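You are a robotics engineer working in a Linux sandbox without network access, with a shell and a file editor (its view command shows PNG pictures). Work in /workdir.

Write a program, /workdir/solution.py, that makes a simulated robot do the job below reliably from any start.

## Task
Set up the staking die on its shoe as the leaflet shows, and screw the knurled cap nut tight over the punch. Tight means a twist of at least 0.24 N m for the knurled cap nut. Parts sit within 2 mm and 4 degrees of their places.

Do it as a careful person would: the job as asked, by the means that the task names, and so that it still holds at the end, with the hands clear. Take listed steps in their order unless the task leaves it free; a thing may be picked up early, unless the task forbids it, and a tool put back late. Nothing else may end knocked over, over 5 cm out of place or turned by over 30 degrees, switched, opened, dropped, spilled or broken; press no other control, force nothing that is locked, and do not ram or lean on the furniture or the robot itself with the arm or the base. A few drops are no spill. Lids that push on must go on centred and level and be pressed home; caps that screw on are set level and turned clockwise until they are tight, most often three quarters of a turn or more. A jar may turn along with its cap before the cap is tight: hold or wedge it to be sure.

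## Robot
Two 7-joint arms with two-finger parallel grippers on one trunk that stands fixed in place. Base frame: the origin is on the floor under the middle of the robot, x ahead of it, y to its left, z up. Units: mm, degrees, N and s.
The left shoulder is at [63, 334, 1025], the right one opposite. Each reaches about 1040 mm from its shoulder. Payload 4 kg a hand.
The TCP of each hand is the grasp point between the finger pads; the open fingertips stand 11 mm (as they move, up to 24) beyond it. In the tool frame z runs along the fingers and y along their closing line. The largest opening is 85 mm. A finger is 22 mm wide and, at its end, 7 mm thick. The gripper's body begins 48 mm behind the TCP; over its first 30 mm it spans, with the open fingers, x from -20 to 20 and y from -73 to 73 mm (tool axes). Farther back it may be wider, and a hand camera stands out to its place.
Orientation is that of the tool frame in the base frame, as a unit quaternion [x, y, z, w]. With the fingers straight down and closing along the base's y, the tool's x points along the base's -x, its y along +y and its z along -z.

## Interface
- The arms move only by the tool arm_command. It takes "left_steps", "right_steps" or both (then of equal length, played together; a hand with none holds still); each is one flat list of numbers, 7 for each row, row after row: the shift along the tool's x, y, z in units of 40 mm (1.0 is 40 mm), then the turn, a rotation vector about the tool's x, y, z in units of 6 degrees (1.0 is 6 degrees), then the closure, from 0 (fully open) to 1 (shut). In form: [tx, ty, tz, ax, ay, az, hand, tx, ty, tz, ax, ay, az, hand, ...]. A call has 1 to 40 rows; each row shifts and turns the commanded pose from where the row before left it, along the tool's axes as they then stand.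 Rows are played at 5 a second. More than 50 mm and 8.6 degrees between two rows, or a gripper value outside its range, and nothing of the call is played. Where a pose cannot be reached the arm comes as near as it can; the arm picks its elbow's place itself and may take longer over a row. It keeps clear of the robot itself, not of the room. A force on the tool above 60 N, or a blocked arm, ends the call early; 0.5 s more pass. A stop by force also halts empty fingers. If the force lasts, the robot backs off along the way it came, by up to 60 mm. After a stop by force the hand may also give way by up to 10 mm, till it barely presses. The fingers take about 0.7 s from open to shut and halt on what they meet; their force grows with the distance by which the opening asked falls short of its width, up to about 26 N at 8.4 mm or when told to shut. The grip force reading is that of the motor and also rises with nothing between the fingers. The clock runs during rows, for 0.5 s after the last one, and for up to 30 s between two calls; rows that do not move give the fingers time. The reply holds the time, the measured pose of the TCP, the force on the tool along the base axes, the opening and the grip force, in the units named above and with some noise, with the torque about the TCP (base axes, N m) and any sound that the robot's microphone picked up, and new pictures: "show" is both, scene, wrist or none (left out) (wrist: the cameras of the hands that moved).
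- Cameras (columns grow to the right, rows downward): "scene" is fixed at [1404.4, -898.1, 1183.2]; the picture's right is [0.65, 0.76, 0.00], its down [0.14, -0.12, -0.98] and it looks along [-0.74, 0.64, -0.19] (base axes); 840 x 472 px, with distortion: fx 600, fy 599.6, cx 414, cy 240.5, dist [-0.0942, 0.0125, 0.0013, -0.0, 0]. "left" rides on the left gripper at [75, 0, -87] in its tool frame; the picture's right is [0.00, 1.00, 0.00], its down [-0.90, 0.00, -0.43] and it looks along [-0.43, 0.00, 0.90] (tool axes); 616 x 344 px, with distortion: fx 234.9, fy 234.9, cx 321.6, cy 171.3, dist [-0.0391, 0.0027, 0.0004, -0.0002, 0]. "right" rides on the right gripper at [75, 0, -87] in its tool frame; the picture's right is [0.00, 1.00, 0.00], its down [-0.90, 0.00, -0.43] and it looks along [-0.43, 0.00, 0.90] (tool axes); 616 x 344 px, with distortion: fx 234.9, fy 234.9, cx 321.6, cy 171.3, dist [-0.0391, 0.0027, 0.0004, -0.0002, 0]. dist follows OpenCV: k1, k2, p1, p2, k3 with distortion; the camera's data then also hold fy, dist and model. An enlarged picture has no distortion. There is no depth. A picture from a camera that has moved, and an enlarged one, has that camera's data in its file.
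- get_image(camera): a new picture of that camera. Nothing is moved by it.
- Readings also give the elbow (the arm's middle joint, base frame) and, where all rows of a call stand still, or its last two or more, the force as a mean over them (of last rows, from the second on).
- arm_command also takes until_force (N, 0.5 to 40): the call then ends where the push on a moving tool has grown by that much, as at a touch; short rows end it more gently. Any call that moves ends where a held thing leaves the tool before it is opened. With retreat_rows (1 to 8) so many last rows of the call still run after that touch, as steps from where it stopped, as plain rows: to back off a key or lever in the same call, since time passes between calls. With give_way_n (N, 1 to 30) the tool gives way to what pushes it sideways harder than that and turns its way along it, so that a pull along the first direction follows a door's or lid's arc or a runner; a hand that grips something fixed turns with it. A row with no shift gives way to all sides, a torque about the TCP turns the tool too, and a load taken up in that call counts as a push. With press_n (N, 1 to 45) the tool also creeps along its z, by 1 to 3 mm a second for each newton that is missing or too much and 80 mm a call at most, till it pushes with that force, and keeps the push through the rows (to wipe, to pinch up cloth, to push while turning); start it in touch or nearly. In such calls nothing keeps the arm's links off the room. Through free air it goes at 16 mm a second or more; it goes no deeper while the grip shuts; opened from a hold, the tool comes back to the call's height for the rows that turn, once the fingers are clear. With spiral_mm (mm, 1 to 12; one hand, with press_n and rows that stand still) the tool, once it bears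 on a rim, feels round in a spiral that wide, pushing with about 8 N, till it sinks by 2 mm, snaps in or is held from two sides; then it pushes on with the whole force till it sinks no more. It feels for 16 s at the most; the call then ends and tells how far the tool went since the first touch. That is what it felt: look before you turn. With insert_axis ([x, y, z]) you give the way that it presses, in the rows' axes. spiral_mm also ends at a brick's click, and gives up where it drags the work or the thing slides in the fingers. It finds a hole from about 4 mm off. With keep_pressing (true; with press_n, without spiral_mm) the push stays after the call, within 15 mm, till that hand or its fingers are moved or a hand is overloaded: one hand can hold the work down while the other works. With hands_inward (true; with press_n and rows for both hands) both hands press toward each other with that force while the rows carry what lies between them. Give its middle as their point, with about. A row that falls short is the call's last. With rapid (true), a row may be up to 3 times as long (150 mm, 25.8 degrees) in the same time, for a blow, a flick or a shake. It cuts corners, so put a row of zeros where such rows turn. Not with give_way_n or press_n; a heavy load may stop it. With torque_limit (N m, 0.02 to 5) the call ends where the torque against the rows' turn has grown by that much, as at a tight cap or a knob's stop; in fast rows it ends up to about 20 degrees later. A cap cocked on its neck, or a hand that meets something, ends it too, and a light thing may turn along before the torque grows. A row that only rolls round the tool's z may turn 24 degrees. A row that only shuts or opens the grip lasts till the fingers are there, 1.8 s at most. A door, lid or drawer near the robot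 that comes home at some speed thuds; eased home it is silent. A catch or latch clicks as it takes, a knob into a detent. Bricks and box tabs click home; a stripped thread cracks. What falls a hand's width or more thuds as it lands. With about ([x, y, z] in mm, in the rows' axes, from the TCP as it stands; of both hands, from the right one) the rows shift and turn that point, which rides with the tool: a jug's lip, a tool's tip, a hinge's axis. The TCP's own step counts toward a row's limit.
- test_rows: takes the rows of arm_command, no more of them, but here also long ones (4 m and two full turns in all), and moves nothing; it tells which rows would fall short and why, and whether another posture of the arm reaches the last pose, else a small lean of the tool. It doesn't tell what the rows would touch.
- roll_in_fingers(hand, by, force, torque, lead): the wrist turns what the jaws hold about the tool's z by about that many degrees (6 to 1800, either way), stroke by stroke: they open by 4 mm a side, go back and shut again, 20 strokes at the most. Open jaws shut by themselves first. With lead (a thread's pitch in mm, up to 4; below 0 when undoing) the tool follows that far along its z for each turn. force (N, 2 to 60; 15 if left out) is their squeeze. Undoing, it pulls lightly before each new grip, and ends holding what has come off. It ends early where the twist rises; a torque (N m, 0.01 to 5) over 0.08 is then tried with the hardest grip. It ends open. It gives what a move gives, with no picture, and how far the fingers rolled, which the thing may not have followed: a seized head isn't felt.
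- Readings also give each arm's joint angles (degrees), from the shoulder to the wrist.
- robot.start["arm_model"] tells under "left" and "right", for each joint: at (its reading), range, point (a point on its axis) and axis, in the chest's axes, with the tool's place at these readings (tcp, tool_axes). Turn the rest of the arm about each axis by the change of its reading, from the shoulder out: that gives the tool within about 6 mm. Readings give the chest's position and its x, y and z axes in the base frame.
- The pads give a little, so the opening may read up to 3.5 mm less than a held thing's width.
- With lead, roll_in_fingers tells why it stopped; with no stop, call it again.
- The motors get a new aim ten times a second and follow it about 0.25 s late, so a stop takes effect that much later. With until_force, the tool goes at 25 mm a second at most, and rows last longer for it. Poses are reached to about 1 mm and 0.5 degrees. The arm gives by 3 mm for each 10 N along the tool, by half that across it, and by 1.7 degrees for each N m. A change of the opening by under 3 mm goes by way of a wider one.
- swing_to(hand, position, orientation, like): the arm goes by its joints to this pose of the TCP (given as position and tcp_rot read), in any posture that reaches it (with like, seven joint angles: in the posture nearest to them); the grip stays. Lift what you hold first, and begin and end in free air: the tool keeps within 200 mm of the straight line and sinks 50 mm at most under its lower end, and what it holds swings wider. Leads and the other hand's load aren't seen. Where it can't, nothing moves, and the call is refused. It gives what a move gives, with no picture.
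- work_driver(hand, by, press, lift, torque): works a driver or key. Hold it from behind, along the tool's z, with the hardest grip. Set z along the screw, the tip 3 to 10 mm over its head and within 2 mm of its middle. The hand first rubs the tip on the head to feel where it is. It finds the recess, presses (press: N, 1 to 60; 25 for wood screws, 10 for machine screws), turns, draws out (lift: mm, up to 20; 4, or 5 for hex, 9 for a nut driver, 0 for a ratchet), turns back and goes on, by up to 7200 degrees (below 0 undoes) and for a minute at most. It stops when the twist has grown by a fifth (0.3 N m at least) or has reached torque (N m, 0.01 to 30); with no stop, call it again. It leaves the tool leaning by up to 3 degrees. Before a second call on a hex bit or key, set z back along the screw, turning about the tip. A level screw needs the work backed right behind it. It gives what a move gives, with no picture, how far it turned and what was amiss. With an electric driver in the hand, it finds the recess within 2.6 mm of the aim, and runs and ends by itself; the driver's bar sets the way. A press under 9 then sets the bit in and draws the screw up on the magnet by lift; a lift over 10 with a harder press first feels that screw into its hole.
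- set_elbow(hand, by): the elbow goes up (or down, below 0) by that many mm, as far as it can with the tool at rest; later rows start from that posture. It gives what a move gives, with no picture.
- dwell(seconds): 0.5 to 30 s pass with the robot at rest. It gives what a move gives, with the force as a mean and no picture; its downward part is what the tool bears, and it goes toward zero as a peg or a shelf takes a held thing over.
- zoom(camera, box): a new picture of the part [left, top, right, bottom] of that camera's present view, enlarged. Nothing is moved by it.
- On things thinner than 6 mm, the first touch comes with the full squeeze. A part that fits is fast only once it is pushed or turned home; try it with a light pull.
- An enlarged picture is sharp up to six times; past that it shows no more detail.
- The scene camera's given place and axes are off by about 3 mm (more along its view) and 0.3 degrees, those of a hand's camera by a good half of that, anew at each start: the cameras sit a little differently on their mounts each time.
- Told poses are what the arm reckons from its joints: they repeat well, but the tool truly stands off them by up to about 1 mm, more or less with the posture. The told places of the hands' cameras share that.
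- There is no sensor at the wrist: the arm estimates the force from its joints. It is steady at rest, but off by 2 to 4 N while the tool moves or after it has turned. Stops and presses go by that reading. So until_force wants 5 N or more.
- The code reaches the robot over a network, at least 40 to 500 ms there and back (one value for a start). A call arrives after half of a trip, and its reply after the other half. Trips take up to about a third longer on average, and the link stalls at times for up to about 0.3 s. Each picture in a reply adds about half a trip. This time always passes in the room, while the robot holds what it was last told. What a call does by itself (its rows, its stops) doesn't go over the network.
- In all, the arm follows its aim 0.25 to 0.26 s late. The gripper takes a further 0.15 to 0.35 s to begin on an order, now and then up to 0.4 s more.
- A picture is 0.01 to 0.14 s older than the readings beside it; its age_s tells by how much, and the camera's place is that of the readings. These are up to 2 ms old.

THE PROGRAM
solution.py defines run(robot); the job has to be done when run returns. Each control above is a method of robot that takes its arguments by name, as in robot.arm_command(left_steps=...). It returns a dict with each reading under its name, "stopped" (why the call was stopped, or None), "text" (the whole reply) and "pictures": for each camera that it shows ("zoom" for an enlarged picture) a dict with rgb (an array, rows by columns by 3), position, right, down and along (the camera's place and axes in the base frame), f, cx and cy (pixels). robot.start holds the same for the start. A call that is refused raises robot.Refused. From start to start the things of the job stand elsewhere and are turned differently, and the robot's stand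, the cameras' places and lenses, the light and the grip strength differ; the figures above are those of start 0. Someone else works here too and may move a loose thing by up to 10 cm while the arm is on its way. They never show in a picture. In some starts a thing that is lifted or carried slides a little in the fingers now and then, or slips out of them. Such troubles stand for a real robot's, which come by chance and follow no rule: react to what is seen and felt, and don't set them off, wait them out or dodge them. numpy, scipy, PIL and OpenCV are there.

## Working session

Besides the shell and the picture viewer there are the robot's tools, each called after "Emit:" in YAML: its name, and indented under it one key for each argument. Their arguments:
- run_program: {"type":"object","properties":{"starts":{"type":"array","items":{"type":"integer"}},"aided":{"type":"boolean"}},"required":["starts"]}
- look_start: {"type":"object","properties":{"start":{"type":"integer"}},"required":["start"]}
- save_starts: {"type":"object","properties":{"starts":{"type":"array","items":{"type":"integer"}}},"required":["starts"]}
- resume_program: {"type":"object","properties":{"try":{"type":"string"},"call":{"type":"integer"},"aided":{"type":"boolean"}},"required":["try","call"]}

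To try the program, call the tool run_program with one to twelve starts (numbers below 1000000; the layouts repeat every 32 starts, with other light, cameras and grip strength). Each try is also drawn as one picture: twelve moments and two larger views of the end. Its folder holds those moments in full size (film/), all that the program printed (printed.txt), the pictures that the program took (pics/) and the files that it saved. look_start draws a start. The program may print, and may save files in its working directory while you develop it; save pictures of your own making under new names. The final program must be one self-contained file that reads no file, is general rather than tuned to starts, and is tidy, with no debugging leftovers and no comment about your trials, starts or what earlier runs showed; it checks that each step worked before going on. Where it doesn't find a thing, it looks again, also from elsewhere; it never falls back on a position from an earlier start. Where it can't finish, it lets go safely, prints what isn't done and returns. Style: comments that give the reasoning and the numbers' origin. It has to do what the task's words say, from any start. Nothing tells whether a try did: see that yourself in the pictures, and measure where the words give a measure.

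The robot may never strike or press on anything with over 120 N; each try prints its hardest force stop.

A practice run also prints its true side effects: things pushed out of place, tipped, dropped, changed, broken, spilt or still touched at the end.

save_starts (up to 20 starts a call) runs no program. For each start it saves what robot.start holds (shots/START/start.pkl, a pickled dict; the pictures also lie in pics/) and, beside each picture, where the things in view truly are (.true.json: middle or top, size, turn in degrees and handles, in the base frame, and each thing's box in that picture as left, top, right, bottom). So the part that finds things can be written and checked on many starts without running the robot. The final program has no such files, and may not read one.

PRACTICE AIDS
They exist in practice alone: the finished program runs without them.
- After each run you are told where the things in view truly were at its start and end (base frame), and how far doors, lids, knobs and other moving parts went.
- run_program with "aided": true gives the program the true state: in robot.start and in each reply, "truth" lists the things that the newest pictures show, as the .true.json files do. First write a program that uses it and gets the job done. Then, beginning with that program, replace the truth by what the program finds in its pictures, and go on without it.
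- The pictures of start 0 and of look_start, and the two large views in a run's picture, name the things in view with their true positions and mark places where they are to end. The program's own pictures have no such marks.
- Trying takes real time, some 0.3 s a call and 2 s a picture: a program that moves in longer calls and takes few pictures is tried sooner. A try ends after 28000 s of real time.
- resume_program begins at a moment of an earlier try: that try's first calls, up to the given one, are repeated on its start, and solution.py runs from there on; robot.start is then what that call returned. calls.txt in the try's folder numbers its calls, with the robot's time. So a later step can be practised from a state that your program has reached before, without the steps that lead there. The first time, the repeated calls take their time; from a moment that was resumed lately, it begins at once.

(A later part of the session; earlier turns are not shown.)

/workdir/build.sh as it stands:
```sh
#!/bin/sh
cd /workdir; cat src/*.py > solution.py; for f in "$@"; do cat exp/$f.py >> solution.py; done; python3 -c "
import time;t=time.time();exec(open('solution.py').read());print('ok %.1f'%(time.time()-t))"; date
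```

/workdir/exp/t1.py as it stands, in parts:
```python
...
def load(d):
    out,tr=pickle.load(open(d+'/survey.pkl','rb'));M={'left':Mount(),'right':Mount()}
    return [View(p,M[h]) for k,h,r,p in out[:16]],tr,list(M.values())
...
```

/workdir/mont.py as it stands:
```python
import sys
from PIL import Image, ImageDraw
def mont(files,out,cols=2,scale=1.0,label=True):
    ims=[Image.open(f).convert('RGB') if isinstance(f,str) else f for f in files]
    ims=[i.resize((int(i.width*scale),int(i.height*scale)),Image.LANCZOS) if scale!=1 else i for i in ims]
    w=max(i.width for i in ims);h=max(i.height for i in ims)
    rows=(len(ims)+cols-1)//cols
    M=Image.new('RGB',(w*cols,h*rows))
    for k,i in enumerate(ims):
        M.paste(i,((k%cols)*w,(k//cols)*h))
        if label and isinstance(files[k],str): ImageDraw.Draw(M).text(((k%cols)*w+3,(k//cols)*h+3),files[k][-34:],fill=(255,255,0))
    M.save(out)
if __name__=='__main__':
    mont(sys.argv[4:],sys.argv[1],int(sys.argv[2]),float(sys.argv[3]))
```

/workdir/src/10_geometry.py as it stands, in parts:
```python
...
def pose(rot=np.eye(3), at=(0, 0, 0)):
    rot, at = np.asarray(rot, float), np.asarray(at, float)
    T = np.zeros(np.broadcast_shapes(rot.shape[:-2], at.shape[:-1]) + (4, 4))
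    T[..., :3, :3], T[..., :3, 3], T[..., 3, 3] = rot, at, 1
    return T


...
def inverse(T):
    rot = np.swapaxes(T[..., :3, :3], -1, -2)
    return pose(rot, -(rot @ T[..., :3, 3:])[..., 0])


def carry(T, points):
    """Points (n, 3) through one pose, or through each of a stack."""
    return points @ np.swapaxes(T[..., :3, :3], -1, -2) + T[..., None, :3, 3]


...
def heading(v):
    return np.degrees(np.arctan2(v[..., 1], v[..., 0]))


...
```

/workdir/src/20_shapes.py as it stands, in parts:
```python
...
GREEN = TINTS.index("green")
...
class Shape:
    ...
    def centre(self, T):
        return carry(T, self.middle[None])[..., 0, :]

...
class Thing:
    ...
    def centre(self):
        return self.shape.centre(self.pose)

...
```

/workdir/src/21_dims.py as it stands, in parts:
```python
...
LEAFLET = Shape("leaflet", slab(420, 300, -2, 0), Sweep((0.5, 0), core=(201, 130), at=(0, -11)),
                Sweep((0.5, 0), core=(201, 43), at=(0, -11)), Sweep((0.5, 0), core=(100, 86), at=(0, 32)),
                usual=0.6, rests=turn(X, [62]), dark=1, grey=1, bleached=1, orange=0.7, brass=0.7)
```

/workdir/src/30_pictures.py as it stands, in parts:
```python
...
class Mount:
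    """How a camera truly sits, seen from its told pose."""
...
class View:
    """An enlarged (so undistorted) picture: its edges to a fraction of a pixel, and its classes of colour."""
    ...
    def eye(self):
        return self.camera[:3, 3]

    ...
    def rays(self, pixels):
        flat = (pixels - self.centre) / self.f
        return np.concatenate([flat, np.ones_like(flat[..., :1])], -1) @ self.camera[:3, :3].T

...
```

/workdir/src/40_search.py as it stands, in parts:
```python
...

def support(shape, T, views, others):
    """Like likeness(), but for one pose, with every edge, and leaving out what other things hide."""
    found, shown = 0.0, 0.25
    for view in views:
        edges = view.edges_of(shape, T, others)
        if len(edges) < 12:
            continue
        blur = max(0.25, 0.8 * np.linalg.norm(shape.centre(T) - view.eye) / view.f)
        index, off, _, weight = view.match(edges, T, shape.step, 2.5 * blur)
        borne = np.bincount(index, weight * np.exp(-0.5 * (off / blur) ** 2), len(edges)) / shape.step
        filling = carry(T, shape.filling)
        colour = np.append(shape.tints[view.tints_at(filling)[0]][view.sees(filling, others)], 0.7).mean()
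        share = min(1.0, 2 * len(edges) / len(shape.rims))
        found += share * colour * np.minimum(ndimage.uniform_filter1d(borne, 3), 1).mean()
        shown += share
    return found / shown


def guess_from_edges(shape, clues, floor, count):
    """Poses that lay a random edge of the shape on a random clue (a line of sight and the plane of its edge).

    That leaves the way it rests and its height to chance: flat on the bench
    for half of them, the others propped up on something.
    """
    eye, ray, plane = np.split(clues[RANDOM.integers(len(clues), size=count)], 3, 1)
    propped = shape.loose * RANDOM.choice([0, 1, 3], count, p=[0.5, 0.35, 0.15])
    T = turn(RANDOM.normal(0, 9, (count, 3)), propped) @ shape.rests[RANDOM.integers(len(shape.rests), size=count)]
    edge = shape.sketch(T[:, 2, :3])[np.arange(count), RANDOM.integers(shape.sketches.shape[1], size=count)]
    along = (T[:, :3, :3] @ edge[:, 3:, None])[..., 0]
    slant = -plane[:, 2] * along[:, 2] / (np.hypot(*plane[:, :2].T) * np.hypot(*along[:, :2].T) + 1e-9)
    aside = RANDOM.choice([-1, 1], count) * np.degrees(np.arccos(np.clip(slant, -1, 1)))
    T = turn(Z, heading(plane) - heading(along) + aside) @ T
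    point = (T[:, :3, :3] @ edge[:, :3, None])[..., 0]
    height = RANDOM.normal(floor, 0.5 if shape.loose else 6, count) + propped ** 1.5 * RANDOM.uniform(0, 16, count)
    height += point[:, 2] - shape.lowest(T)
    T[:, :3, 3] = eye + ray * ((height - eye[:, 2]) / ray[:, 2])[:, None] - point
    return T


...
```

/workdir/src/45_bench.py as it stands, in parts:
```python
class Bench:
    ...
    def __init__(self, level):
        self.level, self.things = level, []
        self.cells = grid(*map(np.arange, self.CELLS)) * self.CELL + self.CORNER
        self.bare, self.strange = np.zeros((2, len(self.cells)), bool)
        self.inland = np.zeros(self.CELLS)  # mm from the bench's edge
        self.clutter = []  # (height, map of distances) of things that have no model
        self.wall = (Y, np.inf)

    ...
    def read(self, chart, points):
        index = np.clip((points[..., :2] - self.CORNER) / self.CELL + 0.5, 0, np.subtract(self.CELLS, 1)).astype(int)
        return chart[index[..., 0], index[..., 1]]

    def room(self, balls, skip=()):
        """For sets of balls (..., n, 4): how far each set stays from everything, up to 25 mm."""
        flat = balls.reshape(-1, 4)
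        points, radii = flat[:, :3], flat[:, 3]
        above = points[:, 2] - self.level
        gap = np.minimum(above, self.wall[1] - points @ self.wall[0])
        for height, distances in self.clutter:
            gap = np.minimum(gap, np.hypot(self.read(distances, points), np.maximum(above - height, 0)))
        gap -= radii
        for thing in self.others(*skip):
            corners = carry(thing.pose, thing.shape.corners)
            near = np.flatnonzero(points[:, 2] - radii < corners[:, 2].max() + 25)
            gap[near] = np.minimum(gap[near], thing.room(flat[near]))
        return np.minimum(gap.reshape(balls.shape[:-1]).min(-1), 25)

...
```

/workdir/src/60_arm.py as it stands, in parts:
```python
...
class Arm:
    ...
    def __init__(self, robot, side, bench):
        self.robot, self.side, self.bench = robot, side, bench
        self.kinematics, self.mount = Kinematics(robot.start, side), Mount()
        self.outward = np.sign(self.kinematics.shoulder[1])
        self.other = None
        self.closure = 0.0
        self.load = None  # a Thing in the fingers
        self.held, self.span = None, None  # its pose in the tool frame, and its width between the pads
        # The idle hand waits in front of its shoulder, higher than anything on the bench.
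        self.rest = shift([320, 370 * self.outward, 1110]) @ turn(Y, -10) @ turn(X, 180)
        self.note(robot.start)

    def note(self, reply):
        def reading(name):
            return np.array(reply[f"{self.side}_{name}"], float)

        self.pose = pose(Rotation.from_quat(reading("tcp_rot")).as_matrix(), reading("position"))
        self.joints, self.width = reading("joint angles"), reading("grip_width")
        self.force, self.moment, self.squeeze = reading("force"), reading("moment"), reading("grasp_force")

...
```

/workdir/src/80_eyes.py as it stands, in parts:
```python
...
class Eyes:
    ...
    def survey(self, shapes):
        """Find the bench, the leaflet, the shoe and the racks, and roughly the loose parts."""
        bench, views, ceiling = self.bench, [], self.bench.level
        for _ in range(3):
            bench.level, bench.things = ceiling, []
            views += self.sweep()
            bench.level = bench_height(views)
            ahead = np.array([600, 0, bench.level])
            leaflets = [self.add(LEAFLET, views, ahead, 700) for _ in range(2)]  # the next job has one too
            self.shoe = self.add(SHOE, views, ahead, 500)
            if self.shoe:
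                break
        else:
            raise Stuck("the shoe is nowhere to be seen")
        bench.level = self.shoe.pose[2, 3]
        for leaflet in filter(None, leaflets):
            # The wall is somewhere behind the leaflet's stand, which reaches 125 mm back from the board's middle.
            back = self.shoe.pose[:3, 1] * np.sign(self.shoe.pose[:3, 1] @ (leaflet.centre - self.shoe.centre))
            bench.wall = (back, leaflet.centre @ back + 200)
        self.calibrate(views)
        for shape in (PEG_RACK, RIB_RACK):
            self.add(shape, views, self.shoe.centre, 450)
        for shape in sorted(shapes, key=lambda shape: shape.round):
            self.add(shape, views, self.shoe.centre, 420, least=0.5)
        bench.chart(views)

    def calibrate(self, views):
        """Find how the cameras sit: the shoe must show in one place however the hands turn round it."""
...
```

```bash
cd /workdir && cat src/90_job.py exp/dev.py exp/lib.py exp/t1.py exp/t2.py; cut -c1-220 runs/017_start97/calls.txt; ls runs/017_start97 runs/017_start97/film
```

```text
# ---------------------------------------------------------------------------
# The job
# ---------------------------------------------------------------------------

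# The leaflet's steps. place: in the shoe's frame. rise: from how high the part goes straight down, which is 8 mm
# more than it slides in. early: the pads are wider than the punch's head, so it slides its last mm by itself.
Step = namedtuple("Step", "shape place rise early", defaults=[0])
STEPS = [Step(BUSH, (0, 0, 8.5), 20), Step(NEST, (0, 0, 20), 20),
         Step(COLLAR, (62, 0, 20), 80), Step(COLLAR, (-62, 0, 20), 80), Step(PLATE, (0, 0, 60), 40),
         Step(PUNCH, (0, 0, 36), 52, early=8), Step(NUT, (0, 0, 84), 24)]
PITCH, NUT_HOME = 1.5, 78  # the nut sinks 6 mm in four turns


def misfit(shape, T, place):
    """Shift (mm, in base axes) and turn (degrees) by which a pose is off a place."""
    goal = nearest_twin(shape, place, T)
    return shape.centre(T) - shape.centre(goal), np.linalg.norm(turn_vector(goal, T))


def nearest_twin(shape, place, T):
    """The pose that fits like `place` and is turned the least from T."""
    places = twins(shape, place)
    best = places[np.einsum("nij,ij->n", places[:, :3, :3], T[:3, :3]).argmax()]
    return pose((pointing(best[:3, 2], T[:3, 2]) @ T)[:3, :3], best[:3, 3]) if shape.round else best


class Job:
    def __init__(self, robot):
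        # Until the bench has been seen, the hands keep above the height of the shoulders.
        self.bench = Bench(robot.start["chest position"][2] - 15)
        self.arms = [Arm(robot, side, self.bench) for side in ("left", "right")]
        self.arms[0].other, self.arms[1].other = self.arms[::-1]
        self.eyes = Eyes(self.arms, self.bench)
        self.settled = []

    def install(self, step):
        """Move a part till the pictures show it in its place."""
        shape, place = step.shape, self.eyes.shoe.pose @ shift(step.place)
        target = shift(step.early * Z) @ place
        for _ in range(14):
            try:
                part = self.eyes.locate(shape, self.settled)
                off, tilt = misfit(shape, part.pose, place)
                if np.linalg.norm(off) < 1.6 and tilt < (6 if shape.round else 2):
                    self.settled.append(part)
                    part.pose = place
                    return
                move, goal, rise = self.plan(part, target, step.rise)
                self.pick(part, move)
                self.put(move.arm, goal, rise)
            except Mishap as mishap:
                print(f"{shape.name}: {mishap}; looking again")
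                self.free_hands()
        raise Stuck(f"the {shape.name} would not go into its place")

    def plan(self, part, target, rise):
        """A grasp, and where to take the part with it: to the target, or else first to a better lie on the bench."""
        shape = part.shape
        picks, puts = prices(self.arms, part, part.pose, LIFT), prices(self.arms, part, target, rise)
        move = best_move(self.arms, shape, picks, puts)
        best, plan = move.cost, (move, target, rise)
        for tried, station in enumerate(self.stations(part)):
            if best < 6 + tried / 2:
                break
            there = prices(self.arms, part, station, LIFT)
            move = best_move(self.arms, shape, picks, there)
            # A part that lies upside down takes a further stop; the more upright this one, the better.
            onward = min(best_move(self.arms, shape, there, puts).cost, 15 - 5 * station[2, 2])
            if move.cost + onward < best:
                best, plan = move.cost + onward, (move, station, LIFT)
        if np.isinf(best):
            raise Mishap("the fingers find no room to take it")
        return plan

    def stations(self, part):
        """Poses in which to lay a part down on bare bench, with room round it and within easy reach."""
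        bench, shape = self.bench, part.shape
        points = as_balls(bench.cells, bench.level)
        free = bench.bare & ~bench.strange
        for thing in bench.others(part):
            free[free] = thing.room(as_balls(points[free] + 8 * Z)) > 4
        room = ndimage.distance_transform_edt(free.reshape(bench.CELLS)).ravel() * bench.CELL
        far = np.min([np.linalg.norm(bench.cells - arm.kinematics.shoulder[:2], axis=1) for arm in self.arms], 0)
        worth = np.minimum(room, 45 + shape.size.max() / 3) + np.minimum(bench.inland.ravel(), 120) / 6
        worth -= np.maximum(far - 560, 0) / 6
        worth[room < shape.size.max() / 2 + 5] = -np.inf
        for _ in range(3):
            spot = points[worth.argmax()]
            if np.isinf(worth.max()):
                return
            for rest in sorted(np.unique(shape.rests, axis=0), key=lambda rest: -rest[2, 2]):
                if rest[2, 2] > -0.5 and abs(rest[2, 1]) < 0.5:
                    for yaw in np.arange(0, 360 if rest[2, 2] < 0.5 else 1 if shape.round else 180, 45):
                        T = turn(Z, 3 * yaw) @ rest
                        yield shift(spot - [*shape.centre(T)[:2], shape.lowest(T)]) @ T
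            worth[np.linalg.norm(points - spot, axis=1) < 120] = -np.inf

    def opening(self, part, tool, width):
        """The widest opening round a part that keeps the fingers clear."""
        for gap in (8, 6, 4.5):
            fingers = carry_balls(between(backed_off(tool), tool, 12), finger_balls(width + 2 * gap, fingertip(width)))
            least = carry_balls(tool, finger_balls(width + 2 * LEAST_GAP, fingertip(width)))
            if self.bench.room(fingers, [part]).min() > min(self.bench.room(least, [part]) - 0.3, 4):
                return width + 2 * gap
        return width + 2 * LEAST_GAP

    def pick(self, part, move):
        arm, shape, width = move.arm, part.shape, move.grips.width
        before = backed_off(move.tool)
        arm.other.park()
        arm.travel(before, arm.kinematics.follow(move.posture[None], before[None])[0])
        arm.grip(self.opening(part, move.tool, width))
        # It may have been moved meanwhile.
        view = arm.picture(carry(part.pose, shape.corners), 8)
        sighting = fit(shape, part.pose, [view], self.bench.others(part), leeway=(0.3, 0.3, 0.3, 3, 3, 0.2))
        moved = shape.centre(sighting.pose) - part.centre
        if sighting.share < 0.45 * shape.usual or np.linalg.norm(moved) > 2.5:
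            raise Mishap("it is not where it was")
        tool, part.pose = shift(moved) @ move.tool, shift(moved) @ part.pose
        opened = arm.width
        if arm.creep(tool) < 2.5:
            arm.grip(0)
        if not -4 < arm.width - width < 2.5:  # the pads give by up to 3.5 mm
            arm.grip(opened)
            arm.line(before)
            raise Mishap("the fingers did not get hold of it")
        arm.take(part, width)
        arm.line(shift(LIFT * Z) @ tool, 8)

    def put(self, arm, target, rise):
        """Lower the held part on to a target pose, and let go."""
        part, shape = arm.load, arm.load.shape
        hand = hand_balls(arm.span, LEAST_GAP)
        tools = twins(shape, target) @ inverse(arm.held)
        for short in (0, 2, 5):
            costs, postures = price([arm], part, shift(short * Z) @ tools, hand, rise)
            costs = costs[0] + np.abs(postures[0] - arm.joints).max(1) / 250
            if np.isfinite(costs.min()):
                break
        else:
            raise Mishap("it can't be put there as it is held")
        above = shift(rise * Z) @ tools[costs.argmin()]
        arm.travel(above, arm.kinematics.follow(postures[0, costs.argmin()][None], above[None])[0])
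        for _ in range(5):
            self.eyes.check_load(arm)
            tool = nearest_twin(shape, target, part.pose) @ inverse(arm.held)
            above = shift(rise * Z) @ tool
            if self.bench.room(carry_balls(shift(4 * Z) @ tool, hand), [part]) < 0 or not arm.can_reach(above):
                raise Mishap("it has slid too far in the fingers")
            far_off = np.abs(carry(above @ arm.held, shape.corners) - carry(part.pose, shape.corners)).max() > 4
            arm.line(above, 10)
            if far_off:
                continue
            if arm.creep(shift(-1.5 * Z) @ tool) < 5.5:
                self.let_go(arm)
                return
            arm.line(above, 10)
        raise Mishap("it does not slide into its place")

    def let_go(self, arm):
        part, arm.load = arm.load, None
        arm.grip(self.opening(part, arm.pose, arm.span))
        arm.line(backed_off(arm.pose), 15)

    def free_hands(self):
        """Lay down what a hand still holds: in a proper lie if it can, else as it is held."""
        for arm in self.arms:
            stations = list(self.stations(arm.load)) if arm.load else []
            if stations:
                shape, T = arm.load.shape, arm.load.pose
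                way = shape.centre(stations[0]) - arm.load.centre
                stations.append(shift([*way[:2], self.bench.level - shape.lowest(T)]) @ T)
            for station in stations:
                with suppress(Mishap):
                    if arm.load:
                        self.put(arm, station, LIFT)

    def screw_down(self, nut):
        """Turn the nut clockwise, stroke by stroke, till it is tight."""
        axis = self.eyes.shoe.pose

        def grasp(height, yaw):  # the fingertips 5 mm above the nut's rim
            return axis @ shift(np.multiply.outer(height + 5 + fingertip(36), Z)) @ turn(Z, yaw) @ turn(X, 180)

        height, yaws = (inverse(axis) @ nut.pose)[2, 3], np.arange(0, 360, 10.0)
        choices = []
        for arm in self.arms:
            tools = grasp(height + 0 * yaws, yaws)
            postures, costs = arm.stances(tools, backed_off(tools))
            costs += np.abs(postures[:, 6]) / 20 + np.abs(postures[:, 3] - 75) / 20
            choices.append((costs.min(), arm, yaws[costs.argmin()] + 120))
        _, arm, first = min(choices, key=lambda choice: choice[0])
        arm.other.park()
        arm.travel(backed_off(grasp(height, first)))
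        arm.grip(48)
        arm.creep(grasp(height, first))
        for _ in range(10):
            arm.grip(0)
            by = np.arange(8, 241, 8.0)
            tight = arm.play(grasp(np.maximum(height - PITCH * by / 360, NUT_HOME), first - by), torque_limit=0.25)
            turned = (first - heading((inverse(axis) @ arm.pose)[:3, 0]) + 30) % 360 - 30
            height = max(height - PITCH * turned / 360, NUT_HOME)
            print("stroke", turned, tight, height, arm.moment, arm.force, arm.squeeze, arm.joints)
            if tight:
                by = turned + np.arange(2, 31, 2.0)
                arm.play(grasp(height + 0 * by, first - by))
                print(arm.moment)
            arm.grip(48)
            if tight and height < NUT_HOME + 0.3:
                break
            back = np.linspace(turned + 30 * tight, 0, 34)[1:]
            arm.play(grasp(height + 0 * back, first - back))
        arm.line(backed_off(arm.pose), 15)


def run(robot):
    job = Job(robot)
    try:
        job.eyes.survey([step.shape for step in STEPS])
        for step in STEPS:
            job.install(step)
        job.screw_down(job.settled[-1])
        print("Done: the die is set up and the cap nut is tight.")
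    except (Stuck, Mishap) as trouble:
        missing = [step.shape.name for step in STEPS[len(job.settled):]]
        print(f"Stopped, as {trouble}. Not done: {', '.join(missing + ['tightening the cap nut'])}.")
        job.free_hands()
    for arm in job.arms:
        with suppress(Mishap):
            arm.park()


# ---- development hooks
import time as _t, pickle as _pk, traceback as _tb
from PIL import Image as _Im
np.set_printoptions(precision=1, suppress=True, linewidth=200)
_S = dict(n=0, t=0, truth={}, t0=_t.time())
def _log(*a): print('%4.0f/%4.0f/%3.0f' % (_S['t'], _t.time() - _S['t0'], _t.process_time()), 'c%d' % _S['n'], *a, flush=True)
def _d(sh, T): return 'none' if T is None else f"{sh.centre(T).round(1)} y{heading(T[:3,0] if abs(T[2,2])>.7 else T[:3,2]):.0f} t{angle(T[:3,2],Z):.1f}"
class _Rob:
    def __init__(s, r): s.r = r; s.start = r.start; s.Refused = r.Refused
    def __getattr__(s, n):
        def f(**k):
            _S['n'] += 1
            try: r = getattr(s.r, n)(**k)
            except s.r.Refused as e:
                _log('REFUSED', n, e); raise
            _S['t'] = r.get('time_s', _S['t'])
            if r.get('truth'): _S['truth'] = r['truth']
            h = k.get('hand') or ('left' if 'left_steps' in k else 'right')
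            if r.get('stopped'): _log('  stop', r['stopped'][:40], r[h + '_position'], r[h + '_force'])
            x = [l for l in r['text'].split('\n') if n != 'zoom' and not any(w in l for w in ['time_s', '_position', 'tcp_rot', '_force:', '_moment', 'grip_width', 'joint angles', '_elbow', 'chest', 'joints allow', 'stopped', 'mean'])]
            if x: _log('  says', x)
            return r
        return f
def _draw(tag, sh, T, views, others=()):
    ims = []
    for v in views:
        im = np.ascontiguousarray((255 * (v.rgb / 255.) ** .7).astype('uint8'))
        if T is not None:
            for u, w in v.project(carry(T, v.edges_of(sh, T, others)[::2, :3])).round().astype(int): cv2.circle(im, (int(u), int(w)), 1, (255, 0, 255), -1)
        ims.append(cv2.resize(im, (616, 346)))
    _Im.fromarray(np.hstack(ims)).save('d%03d_%s.jpg' % (_S['n'], tag), quality=85)
def _tru(sh): return [(t['centre'], t['tilt']) for t in _S['truth'] if t['name'] == sh.name]
def _wrap(cls, name, after=None, before=None):
    f = getattr(cls, name)
    def g(*a, **k):
        if before: before(*a, **k)
        r = f(*a, **k)
        if after: after(r, *a, **k)
        return r
    setattr(cls, name, g)
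_V, _F, _REC = [], [], []
def _keep(v, *a):
    _V.append(v); del _V[:-4]; v.no = _S['n']
_wrap(Arm, 'zoom', _keep)
_fit = fit
def fit(*a, **k):
    s = _fit(*a, **k); _F.append(s); return s
def _sh(): 
    r = ' '.join('%.2f/%.0f' % (s.share, s.merit) for s in sorted(_F, key=lambda s: -s.merit)[:4]); _F.clear(); return r
def _rec(kind, e, part, views, **more):
    _REC.append(dict(kind=kind, n=_S['n'], shape=part.shape.name, pose=part.pose, before=_S.get('before'), level=e.bench.level, truth=_tru(part.shape), others=[(t.shape.name, t.pose) for t in e.bench.others(part)],
                     views=[dict(png=cv2.imencode('.png', v.rgb)[1], f=v.f, centre=v.centre, camera=v.camera, covers=v.covers) for v in views], **more))
def _insp(r, e, part, *a):
    _log('inspect', part.shape.name, r, _d(part.shape, part.pose), _sh(), _tru(part.shape)); _draw('insp', part.shape, part.pose, _V[-4::2], e.bench.others(part)); _rec('inspect', e, part, _V[-4::2], found=r)
def _pre(e, part, *a): _F.clear(); _S['before'] = part.pose
_wrap(Eyes, 'inspect', _insp, _pre)
_wrap(Eyes, 'add', lambda r, e, sh, *a, **k: _log('add', sh.name, _d(sh, r and r.pose), _sh()), lambda *a, **k: _F.clear())
_wrap(Eyes, 'calibrate', lambda r, e, *a: _log('calibrated', e.shoe.pose[:3, 3], heading(e.shoe.pose[:3, 0]).round(2), _sh(), [(a.mount.error[:3, 3], 10 * turn_vector(np.eye(4), a.mount.error)) for a in e.arms]))
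def _cl0(e, arm, *a): _F.clear(); _S['held'] = arm.held; _S['before'] = arm.pose @ arm.held
def _cl(r, e, arm, *a):
    p = arm.load; A, B = _S['held'], arm.held
    _log('load', 'shift', p.shape.centre(B) - p.shape.centre(A), 'turn', A[:3, :3] @ turn_vector(A, B), _d(p.shape, p.pose), _sh(), _tru(p.shape)); _draw('load', p.shape, p.pose, _V[-1:]); _rec('load', e, p, _V[-1:], tool=arm.pose, span=arm.span)
_wrap(Eyes, 'check_load', _cl, _cl0)
_wrap(Job, 'plan', lambda r, j, part, *a: _log('plan', r[0].arm.side, 'cost %.1f w%.0f lean %.0f th %.0f' % (r[0].cost, r[0].grips.width, angle(r[0].tool[:3, 2], -Z), angle(r[0].tool[:3, 2], -part.pose[:3, 2])), 'to', _d(part.shape, r[1])))
_wrap(Arm, 'take', lambda r, a, part, *x: _log('took', a.width, a.squeeze, 'last look', _sh()))
_wrap(Arm, 'creep', lambda r, a, *x, **k: _log('creep short %.1f' % r, a.force))
_run = run
def run(robot):
    try: _run(_Rob(robot))
    finally:
        _log('end'); _pk.dump(_REC, open('rec.pkl', 'wb'))
        print('\n' * 30)
import glob,pickle,sys,time,json
sys.path.insert(0,'/workdir')
for f in sorted(glob.glob('/workdir/src/*.py')): exec(compile(open(f).read(),f,'exec'))
from PIL import Image
from mont import mont
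np.set_printoptions(precision=2,suppress=True,linewidth=200)
def campose(p):
    return pose(Rotation.from_matrix(np.column_stack([p['right'],p['down'],p['along']])).as_matrix(),p['position'])
def draw(view,items,k=2,edgels=False,gamma=.7,crop=False,others=()):
    im=cv2.resize((255*(view.rgb/255.)**gamma).astype('uint8'),None,fx=k,fy=k,interpolation=cv2.INTER_CUBIC)
    if edgels:
        for e in view.edgels:
            u,v=((e+.5)*k-.5).round().astype(int);im[min(v,im.shape[0]-1),min(u,im.shape[1]-1)]=(0,255,255)
    al=[]
    for shape,T in items:
        e=view.edges_of(shape,T,others);px=(view.project(carry(T,e[:,:3]))+.5)*k-.5;al.append(px)
        for u,v in px.round().astype(int): cv2.circle(im,(u,v),0 if k<2 else 1,(255,0,255),-1)
    im=Image.fromarray(im)
    if crop and len(np.vstack(al)):
        al=np.vstack(al);im=im.crop((*np.maximum(al.min(0)-20,0),*np.minimum(al.max(0)+20,im.size)))
        s=crop/max(im.size);im=im.resize((int(im.width*s),int(im.height*s)),Image.LANCZOS)
    return im
def desc(shape,T):
    return f"{shape.name[:18]:18} {carry(T,shape.middle[None])[0].round(1)} yaw {heading(T[:3,0]):.1f} tilt {angle(T[:3,2],Z):.1f}"
exec(open('/workdir/exp/lib.py').read())
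def load(d):
    out,tr=pickle.load(open(d+'/survey.pkl','rb'));M={'left':Mount(),'right':Mount()}
    return [View(p,M[h]) for k,h,r,p in out[:16]],tr,list(M.values())
for d in sorted(glob.glob('runs/0*_start3[2-5]?'),key=lambda d:d[-3:])[int(sys.argv[1]):int(sys.argv[2])]:
    t=time.time();views,tr,M=load(d);b=Bench(bench_height(views));near=np.array([600,0,b.level]);line=f'{d[-3:]} z{b.level}'
    for sh in [SHOE,LEAFLET,PEG_RACK,RIB_RACK,PLATE,NEST,COLLAR,COLLAR,BUSH,NUT,PUNCH]:
        s=b.find(sh,views,near,430)
        if sh is SHOE:
            s=fit(sh,s.pose,[v for v in views if v.frames(sh.centre(s.pose),60)],within=3,mounts=M,leeway=(.05,.05,20,20,20,20));near=s.pose[:3,3];b.level=near[2];line+=' %.1f'%b.level
        if s is None:line+=' NONE';continue
        P=s.pose;e=[(np.linalg.norm(np.array(x['centre'])-sh.centre(P)).round(1),abs(x['tilt']-angle(P[:3,2],Z))) for x in tr if x['name']==sh.name]
        line+=' |%s %.2f'%(sh.name.split()[0][:3]+sh.name.split()[-1][0],s.share)+(' %.0f/%.0f'%min(e) if e else '')
        b.things.append(Thing(sh,P))
    t1=time.time();b.chart(views);print(line,'t%.0f %.1f'%(t1-t,time.time()-t1),flush=True)
    im=np.zeros((*b.CELLS,3),'uint8');im[b.inland>0]=60;im[b.bare.reshape(b.CELLS)]=(0,140,0);im[b.strange.reshape(b.CELLS)]=(0,0,255)
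    for h,dd in b.clutter:im[dd==0]=(255,255 if h<100 else 0,0)
    Image.fromarray(im).save(f'v/map{d[-3:]}.png');pickle.dump([(t.shape.name,t.pose) for t in b.things],open(d+'/things.pkl','wb'))
exec(open('/workdir/exp/lib.py').read())
class R:pass
SH={s.name:s for s in [SHOE,LEAFLET,PEG_RACK,RIB_RACK,PLATE,NEST,COLLAR,BUSH,NUT,PUNCH]}
ST=[(BUSH,[0,0,8.5],20),(NEST,[0,0,20],20),(COLLAR,[62,0,20],80),(COLLAR,[-62,0,20],80),(PLATE,[0,0,60],40),(PUNCH,[0,0,42],55),(NUT,[0,0,84],25)]
for d in sorted(glob.glob('runs/0*_start3[2-5]?'),key=lambda d:d[-3:])[int(sys.argv[1]):int(sys.argv[2])]:
    if d[-3:] in('321','327'):continue
    r=R();r.start=pickle.load(open('shots/%d/start.pkl'%(int(d[-3:])%32),'rb'))
    th=[Thing(SH[n],T) for n,T in pickle.load(open(d+'/things.pkl','rb'))];b=Bench(th[0].pose[2,3]);b.things=th
    arms=[Arm(r,s,b) for s in('left','right')];done=[];line=d[-3:];t=time.time()
    for sh,at,rise in ST:
        p=[x for x in th if x.shape is sh and x not in done][0];goal=th[0].pose@shift(at)
        a=prices(arms,p,p.pose,LIFT);c=prices(arms,p,goal,rise);m=best_move(arms,sh,a,c)
        if m.arm:
            G=inverse(p.pose)@m.tool;line+=' |%.1f %s l%.0f th%.0f'%(m.cost,m.arm.side[0],angle(m.tool[:3,2],-Z),angle(G[:3,2],-Z))
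        else:line+=' |none %.1f %.1f'%(min(x[1].min() for x in a),min(x[1].min() for x in c))
        p.pose=goal;done.append(p)
    print(line,'t%.0f'%(time.time()-t))
1 10.7 s swing_to
2 11.5 s arm_command
3 11.6 s zoom
4 11.7 s zoom
5 23.5 s swing_to
6 24.3 s arm_command
7 24.4 s zoom
8 24.5 s zoom
9 30.3 s swing_to
10 31.2 s arm_command
11 31.3 s zoom
12 31.4 s zoom
13 37.2 s swing_to
14 38.0 s arm_command
15 38.1 s zoom
16 38.2 s zoom
17 40.1 s arm_command
18 40.2 s zoom
19 40.3 s zoom
20 42.2 s arm_command
21 42.2 s zoom
22 42.4 s zoom
23 44.3 s arm_command
24 44.4 s zoom
25 44.5 s zoom
26 46.4 s arm_command
27 46.4 s zoom
28 46.6 s zoom
29 50.5 s swing_to
30 52.7 s swing_to
31 60.5 s swing_to
32 61.3 s arm_command
runs/017_start97:
calls.txt
film
film.png
pics
printed.txt
rec.pkl
solution.py

runs/017_start97/film:
00_0s.png
01_11s.png
02_11s.png
03_24s.png
04_30s.png
05_37s.png
06_37s.png
07_42s.png
08_51s.png
09_60s.png
10_60s.png
11_61s.png
```

```bash
cd /workdir && cat runs/017_start97/printed.txt | head -30; python3 mont.py v/a.png 2 1 runs/017_start97/film/07_42s.png runs/017_start97/film/08_51s.png; python3 -c "
import json;print(json.dumps(json.load(open(sorted(__import__('glob').glob('shots/1/pics/*scene*.true.json'))[0])))[:2500])"
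```

```text
  50/  38/  1 c29   stop stopped (left hand): the arm was blocked [576.8, 302.7, 1064.6] [-0.1, -0.6, -3.9]
  50/  38/  1 c29   says ['the left upper arm leant on something, up to 18 N', 'stops so far: 1']
Stopped, as stopped (left hand): the arm was blocked; the commanded pose is now the measured one. Not done: brass anvil bush, orange nest plate, red stop collar, red stop collar, punch plate, black staking punch, knurled cap nut, tightening the cap nut.
  53/  39/  1 c30   stop stopped (left hand): the arm was blocked [568.6, 298.9, 1071.1] [0.0, -2.8, -3.6]
  53/  39/  1 c30   says ['the left upper arm leant on something, up to 58 N', 'hardest press of base, trunk or arm so far: 58 N', 'stops so far: 2']
  60/  43/  1 c31   says ['hardest press of base, trunk or arm so far: 58 N', 'stops so far: 2']
  61/  44/  1 c32   says ['hardest press of base, trunk or arm so far: 58 N', 'stops so far: 2']
  61/  44/  1 c32 end






















{"time_s": 0.0, "things": [{"name": "brass anvil bush", "centre": [511.0, -72.0, 752.0], "size": [28.0, 28.0, 24.0], "yaw": 142.0, "tilt": 0, "foot_top_z": [740.0, 763.0], "box": [374, 355, 393, 375]}, {"name": "orange nest plate", "centre": [342.0, -50.0, 762.0], "size": [86.0, 56.0, 16.0], "yaw": 103.0, "tilt": 0, "foot_top_z": [754.0, 770.0], "box": [356, 315, 411, 335]}, {"name": "punch plate", "centre": [399.0, 138.0, 764.0], "size": [160.0, 52.0, 28.0], "yaw": 15.0, "tilt": 10, "foot_top_z": [739.0, 789.0], "box": [463, 310, 535, 352]}, {"name": "black staking punch", "centre": [578.0, -36.0, 747.0], "size": [18.0, 18.0, 63.0], "yaw": -57.0, "tilt": 84, "foot_top_z": [735.0, 759.0], "box": [397, 371, 433, 395]}, {"name": "red stop collar", "centre": [576.0, 158.0, 760.0], "size": [28.0, 28.0, 40.0], "yaw": 49.0, "tilt":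 0, "foot_top_z": [740.0, 780.0], "box": [538, 348, 559, 381]}, {"name": "red stop collar", "centre": [604.0, -102.0, 760.0], "size": [28.0, 28.0, 40.0], "yaw": -126.0, "tilt": 0, "foot_top_z": [740.0, 780.0], "box": [360, 369, 382, 404]}, {"name": "knurled cap nut", "centre": [460.0, -129.0, 752.0], "size": [36.0, 36.0, 25.0], "yaw": -11.0, "tilt": 0, "foot_top_z": [740.0, 765.0], "box": [331, 344, 355, 367]}, {"name": "leaflet", "centre": [549.0, 330.0, 873.0], "size": [420.0, 193.0, 265.0], "yaw": 6.0, "tilt": 0, "foot_top_z": [740.0, 1005.0], "box": [526, 180, 806, 436]}]}
```

View /workdir/v/a.png

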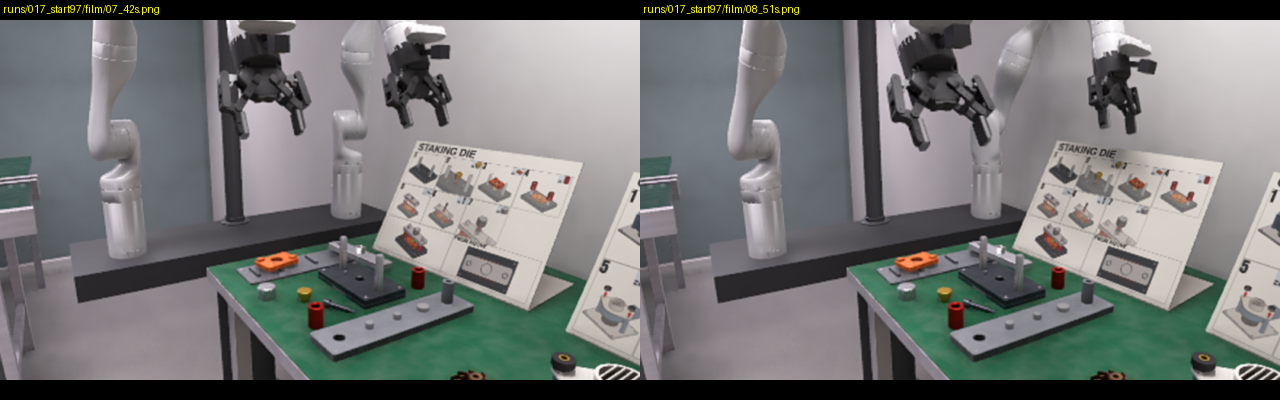

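```bash
cd /workdir && cat > exp/q.py <<'EOF'

def run(robot):
    np.set_printoptions(precision=1, suppress=True, linewidth=200)
    s=robot.start
    for k in s:
        if k not in('pictures','text','arm_model','truth'):print(k,s[k])
    print(list(s))
EOF
./build.sh q; cat > /tmp/a.py <<'EOF'
import pickle,json,glob
for i in range(32):
    s=pickle.load(open(f'shots/{i}/start.pkl','rb'))
    th=json.load(open(glob.glob(f'shots/{i}/pics/*scene*.true.json')[0]))['things']
    print(i,[(t['centre'][:2],t['yaw']) for t in th if t['name']=='leaflet'],s['left_position'],s['left_elbow'],s['right_position'],s['right_elbow'])
EOF
python3 /tmp/a.py
```

```text
ok 0.3
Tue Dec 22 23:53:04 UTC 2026
0 [([490.0, 457.0], 2.0)] [474.4, 409.9, 1113.0] [208.1, 243.0, 1408.9] [494.9, -521.2, 1044.6] [260.1, -317.0, 1394.9]
1 [([549.0, 330.0], 6.0)] [428.7, 166.9, 1106.2] [200.0, 382.9, 1418.0] [418.6, -191.0, 1095.1] [159.0, -366.9, 1432.2]
2 [([622.0, 302.0], 3.0)] [440.9, 130.2, 1065.6] [211.8, 342.0, 1417.2] [483.2, -249.2, 1061.1] [229.2, -434.1, 1396.0]
3 [([633.0, 401.0], 3.0)] [442.2, 315.6, 1059.3] [148.0, 409.0, 1428.8] [452.0, -84.8, 1107.4] [206.9, -282.0, 1416.1]
4 [([605.0, 436.0], 2.0)] [506.9, 350.1, 1039.7] [225.1, 217.1, 1395.0] [445.6, -115.0, 1038.9] [217.8, -322.1, 1415.1]
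5 [([550.0, 344.0], 1.0)] [519.8, 248.3, 1022.3] [241.1, 375.0, 1401.9] [441.5, -128.9, 1091.2] [191.0, -317.1, 1425.0]
6 [([542.0, 352.0], -2.0)] [519.7, 351.5, 1071.7] [223.9, 246.0, 1403.1] [450.7, -91.1, 1068.0] [212.9, -293.0, 1414.8]
7 [([582.0, 349.0], 7.0)] [484.1, 247.4, 1028.9] [197.9, 348.0, 1422.0] [488.4, -239.7, 1018.6] [244.9, -430.1, 1389.1]
8 [([775.0, 225.0], -39.0)] [418.2, 191.4, 1075.5] [183.0, 397.2, 1422.0] [505.5, -199.0, 1029.9] [266.0, -396.9, 1385.9]
9 [([607.0, 363.0], 2.0)] [419.5, 190.4, 1089.4] [148.1, 343.9, 1436.1] [417.4, -193.4, 1099.5] [157.1, -369.1, 1432.1]
10 [([605.0, 450.0], -7.0)] [490.5, 390.6, 1084.9] [189.1, 305.9, 1423.9] [537.3, -81.3, 1021.5] [300.9, -286.1, 1367.1]
11 [([848.0, 157.0], -46.0)] [485.4, 244.3, 1066.0] [215.0, 403.1, 1408.9] [415.0, -197.9, 1125.5] [159.2, -379.9, 1430.9]
12 [([630.0, 388.0], -5.0)] [467.9, 276.6, 1033.4] [187.9, 400.1, 1419.0] [444.3, -119.6, 1089.9] [201.0, -318.0, 1421.0]
13 [([532.0, 459.0], -2.0)] [425.3, 449.6, 1126.4] [133.9, 329.9, 1439.0] [374.2, -33.4, 1112.9] [150.9, -254.8, 1429.1]
14 [([667.0, 337.0], -1.0)] [496.4, 363.6, 1018.6] [226.1, 217.1, 1395.0] [454.6, -71.8, 1042.8] [217.1, -269.1, 1411.1]
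15 [([792.0, 172.0], -46.0)] [443.5, 122.3, 1066.1] [200.9, 318.3, 1421.1] [520.5, -300.9, 1026.8] [270.0, -489.9, 1352.0]
16 [([502.0, 417.0], 3.0)] [481.8, 252.7, 1071.7] [189.9, 364.0, 1424.1] [519.5, -159.8, 1041.0] [270.0, -347.9, 1388.9]
17 [([569.0, 371.0], 12.0)] [433.0, 157.0, 1101.6] [179.0, 342.0, 1428.1] [397.6, -230.1, 1114.3] [145.0, -418.0, 1427.0]
18 [([591.0, 348.0], -4.0)] [488.8, 237.8, 1016.3] [218.9, 375.0, 1411.8] [511.2, -185.9, 1033.7] [264.0, -375.0, 1390.0]
19 [([569.0, 414.0], 4.0)] [422.4, 181.9, 1074.8] [152.1, 334.0, 1435.0] [499.6, -213.9, 1052.8] [236.0, -379.8, 1404.0]
20 [([652.0, 361.0], -1.0)] [461.1, 286.7, 1058.3] [162.0, 358.8, 1432.0] [454.9, -64.3, 1067.3] [204.1, -251.0, 1412.1]
21 [] [438.2, 142.6, 1067.7] [187.9, 325.9, 1426.0] [394.2, -236.9, 1116.2] [173.1, -461.2, 1408.9]
22 [([614.0, 408.0], 5.0)] [440.5, 317.5, 1118.9] [131.0, 261.9, 1433.9] [438.5, -138.9, 1092.7] [191.1, -331.8, 1424.7]
23 [([520.0, 348.0], -2.0)] [408.8, 210.5, 1117.5] [182.0, 428.0, 1416.1] [413.5, -201.3, 1075.1] [169.1, -393.9, 1426.1]
24 [([596.0, 348.0], 3.0)] [417.1, 193.5, 1100.7] [139.0, 339.8, 1438.0] [414.4, -199.0, 1108.8] [163.8, -390.0, 1428.1]
25 [([491.0, 345.0], 0.0)] [479.2, 256.1, 1024.4] [193.9, 354.9, 1423.1] [501.7, -210.1, 1037.4] [254.9, -400.9, 1391.0]
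26 [([556.0, 469.0], 0.0)] [487.8, 465.0, 1080.0] [253.1, 255.0, 1391.0] [375.8, -11.2, 1075.1] [159.9, -236.1, 1423.0]
27 [([801.0, 176.0], -42.0)] [499.6, 214.2, 1030.6] [235.8, 372.2, 1405.0] [503.8, -206.0, 1026.7] [269.0, -410.9, 1381.1]
28 [([479.0, 473.0], -2.0)] [453.4, 299.3, 1085.5] [148.2, 364.1, 1434.8] [374.9, -26.9, 1083.9] [153.0, -247.1, 1427.1]
29 [([631.0, 332.0], -11.0)] [440.3, 134.2, 1122.4] [183.0, 315.0, 1427.1] [483.0, -248.8, 1028.3] [248.1, -453.0, 1380.9]
30 [([592.0, 371.0], 2.0)] [472.2, 269.0, 1035.8] [196.0, 400.0, 1417.0] [440.9, -133.9, 1075.8] [206.0, -339.9, 1419.0]
31 [([680.0, 352.0], 6.0)] [510.5, 186.3, 1044.7] [263.1, 376.0, 1391.0] [432.3, -156.9, 1054.7] [192.9, -352.0, 1423.9]
```

Emit:
resume_program:
  try: "017_start97"
  call: 29

```text
start 97: the program ran to its end; ended at 51 s after 0 calls; force stops 0; side effects: none; picture: runs/018_start97/film.png
truly, at the start (base frame, mm): brass anvil bush middle [511.0, -72.0, 752.0], turned 142.0 degrees; orange nest plate middle [342.0, -50.0, 762.0], turned 103.0 degrees; punch plate middle [399.0, 138.0, 764.0], turned 15.0 degrees; black staking punch middle [578.0, -36.0, 747.0], turned -57.0 degrees; red stop collar middle [576.0, 158.0, 760.0], turned 49.0 degrees; red stop collar middle [604.0, -102.0, 760.0], turned -126.0 degrees; knurled cap nut middle [460.0, -129.0, 752.0], turned -11.0 degrees; leaflet middle [549.0, 330.0, 873.0], turned 6.0 degrees
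truly, at the end (base frame, mm): brass anvil bush middle [511.0, -72.0, 752.0], turned 142.0 degrees; orange nest plate middle [342.0, -50.0, 762.0], turned 103.0 degrees; punch plate middle [399.0, 138.0, 764.0], turned 15.0 degrees; black staking punch middle [578.0, -36.0, 747.0], turned -57.0 degrees; red stop collar middle [576.0, 158.0, 760.0], turned 49.0 degrees; red stop collar middle [604.0, -102.0, 760.0], turned -126.0 degrees; knurled cap nut middle [460.0, -129.0, 752.0], turned -11.0 degrees; leaflet middle [549.0, 330.0, 873.0], turned 6.0 degrees; scorched impeller middle [878.0, -15.0, 756.0], turned 0.0 degrees; black thumb nut middle [967.0, 30.0, 825.0], turned 0.0 degrees
stopped stopped (left hand): the arm was blocked; the commanded pose is now the measured one
time_s 50.5
left_position [577.1, 302.8, 1064.9]
left_tcp_rot [0.981, 0.049, 0.171, 0.082]
left_force [-0.1, -0.6, -3.9]
left_moment [0.58, -0.46, -0.27]
left_grip_width 85.2
left_grasp_force 0.1
left_joint angles [-39.6, 22.5, -53.3, 88.8, 15.1, 56.3, -19.9]
left_elbow [175.0, 436.0, 1416.1]
right_position [699.0, -158.9, 1075.6]
right_tcp_rot [0.953, 0.002, 0.302, 0.001]
right_force [0.3, -1.8, 1.1]
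right_moment [0.75, -0.08, 0.16]
right_grip_width 85.2
right_grasp_force 0.1
right_joint angles [19.0, 26.2, -2.1, 77.3, 18.2, 44.4, -29.8]
right_elbow [237.0, -274.7, 1402.0]
the left upper arm leant on something, up to 18 N 
chest position [0.3, -0.2, 1024.8]
chest axes [[1.0, 0.0, -0.0002], [0.0, 1.0, 0.0003], [0.0002, -0.0003, 1.0]]
stops so far 1
stopped (left hand) the arm was blocked; the commanded pose is now the measured one
['stopped', 'text', 'time_s', 'left_position', 'left_tcp_rot', 'left_force', 'left_moment', 'left_grip_width', 'left_grasp_force', 'left_joint angles', 'left_elbow', 'right_position', 'right_tcp_rot', 'right_force', 'right_moment', 'right_grip_width', 'right_grasp_force', 'right_joint angles', 'right_elbow', 'the left upper arm leant on something, up to 18 N', 'chest position', 'chest axes', 'stops so far', 'stopped (left hand)', 'pictures', 'arm_model']
```

```bash
cd /workdir && cat > /tmp/a.py <<'EOF'
exec(open('/workdir/exp/lib.py').read())
for d in sorted(glob.glob('runs/0*_start3[2-5]?'),key=lambda d:d[-3:]):
    i=int(d[-3:])%32
    s=pickle.load(open(f'shots/{i}/start.pkl','rb'));p=s['pictures']['scene']
    th=pickle.load(open(d+'/things.pkl','rb'));S=th[0][1]
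    K=np.array([[p['f'],0,p['cx']],[0,p['f'],p['cy']],[0,0,1]])
    p=dict(p);p['rgb']=cv2.undistort(p['rgb'],K,np.array(p['dist']))
    v=View(p,Mount());g=cv2.erode((v.tints==GREEN).astype('uint8'),np.ones((3,3)))
    n,l,st,_=cv2.connectedComponentsWithStats(g);k=1+st[1:,4].argmax();px=np.argwhere(l==k)[:,::-1]
    r=v.rays(px);P=v.eye+r*((740-v.eye[2])/r[:,2:]);L=carry(inverse(S),P)
    sg=np.sign(S[1,1]);print(i,S[:3,3].round(),round(heading(S[:3,0]*sg)),np.quantile(L[:,1]*sg,[.0002,.9998]).round(),np.quantile(L[:,0]*sg,[.0002]).round(),(sg*carry(inverse(S),LEAFLET.centre(th[1][1])[None])).round())
EOF
OMP_NUM_THREADS=1 python3 /tmp/a.py
```

```text
0 [514. 156. 739.] 0 [-231.  443.] [-170.] [[ -25.  276. -140.]]
1 [430. 335. 755.] 7 [-553.  -31.] [-216.] [[ 118.  -43. -132.]]
2 [617.  55. 740.] 0 [-237.  433.] [-265.] [[   7.  222. -138.]]
3 [567. 156. 738.] 0 [-238.  300.] [-286.] [[ 67. 220. 141.]]
4 [616. 156. 741.] 0 [-243.  433.] [-276.] [[ -12.  254. -143.]]
5 [567.  57. 741.] 0 [-240.  364.] [-263.] [[-15. 263. 140.]]
6 [567.  56. 739.] 0 [-241.  427.] [-264.] [[-25. 271. 140.]]
7 [566.  55. 740.] 0 [-232.  380.] [-291.] [[ 18. 268. 141.]]
8 [583.  -8. 742.] -45 [-240.  326.] [-276.] [[-24. 279. 139.]]
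9 [567.  55. 741.] 0 [-234.  385.] [-263.] [[ 40. 282. 140.]]
10 [617. 156. 737.] 0 [-235.  446.] [-273.] [[-15. 268. 143.]]
11 [581.  -9. 737.] -45 [-239.  331.] [-259.] [[ 73. 282. 138.]]
```

```bash
cd /workdir && cat > ed.py <<'EOF'
def sub(path, old, new, count=1):
    s = open('/workdir/' + path).read()
    assert s.count(old) >= 1, ('missing', path, old[:60])
    assert count == 0 or s.count(old) == count, ('count', s.count(old), path, old[:60])
    open('/workdir/' + path, 'w').write(s.replace(old, new))
def cut(path, start, end, new=''):
    s = open('/workdir/' + path).read()
    a = s.index(start); b = s.index(end, a) if end else len(s)
    open('/workdir/' + path, 'w').write(s[:a] + new + s[b:])
EOF
python3 - <<'EOF'
from ed import *
cut('src/40_search.py','def support(','def guess_from_edges')
sub('src/45_bench.py',"self.wall = (Y, np.inf)","self.walls = []  # (normal, offset)")
sub('src/45_bench.py',"gap = np.minimum(above, self.wall[1] - points @ self.wall[0])","gap = np.min([above] + [offset - points @ normal for normal, offset in self.walls], 0)")
sub('src/60_arm.py',"""        self.note(robot.start)
""","""        self.note(robot.start)
        # Until the room has been seen, the arm goes hardly further out than it stands at the start.
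        balls = self.balls(self.joints[None])[0]
        bench.walls.append((self.outward * Y, max((self.outward * balls[:, 1] + balls[:, 3]).max(), 475)))
""")
cut('src/80_eyes.py',"        for leaflet in filter","        self.calibrate(views)","""        for leaflet in filter(None, leaflets):  # on its side the bench meets a wall, 440 mm from the shoe
            back = self.shoe.pose[:3, 1] * np.sign(self.shoe.pose[:3, 1] @ (leaflet.centre - self.shoe.centre))
            bench.walls = [(back, self.shoe.centre @ back + 435)]
""")
EOF
./build.sh dev
```

```text
ok 0.3
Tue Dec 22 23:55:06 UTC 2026
```

Emit:
run_program:
  starts: [97]
  aided: true

```text
start 97: the program ran to its end; ended at 9 s after 2 calls; force stops 0; side effects: none; picture: runs/019_start97/film.png
truly, at the start (base frame, mm): brass anvil bush middle [511.0, -72.0, 752.0], turned 142.0 degrees; orange nest plate middle [342.0, -50.0, 762.0], turned 103.0 degrees; punch plate middle [399.0, 138.0, 764.0], turned 15.0 degrees; black staking punch middle [578.0, -36.0, 747.0], turned -57.0 degrees; red stop collar middle [576.0, 158.0, 760.0], turned 49.0 degrees; red stop collar middle [604.0, -102.0, 760.0], turned -126.0 degrees; knurled cap nut middle [460.0, -129.0, 752.0], turned -11.0 degrees; leaflet middle [549.0, 330.0, 873.0], turned 6.0 degrees
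truly, at the end (base frame, mm): brass anvil bush middle [511.0, -72.0, 752.0], turned 142.0 degrees; orange nest plate middle [342.0, -50.0, 762.0], turned 103.0 degrees; punch plate middle [399.0, 138.0, 764.0], turned 15.0 degrees; black staking punch middle [578.0, -36.0, 747.0], turned -57.0 degrees; red stop collar middle [576.0, 158.0, 760.0], turned 49.0 degrees; red stop collar middle [604.0, -102.0, 760.0], turned -126.0 degrees; knurled cap nut middle [460.0, -129.0, 752.0], turned -11.0 degrees; leaflet middle [549.0, 330.0, 873.0], turned 6.0 degrees
Stopped, as the right arm found no clear way. Not done: brass anvil bush, orange nest plate, red stop collar, red stop collar, punch plate, black staking punch, knurled cap nut, tightening the cap nut.
   9/  11/  1 c2 end
```

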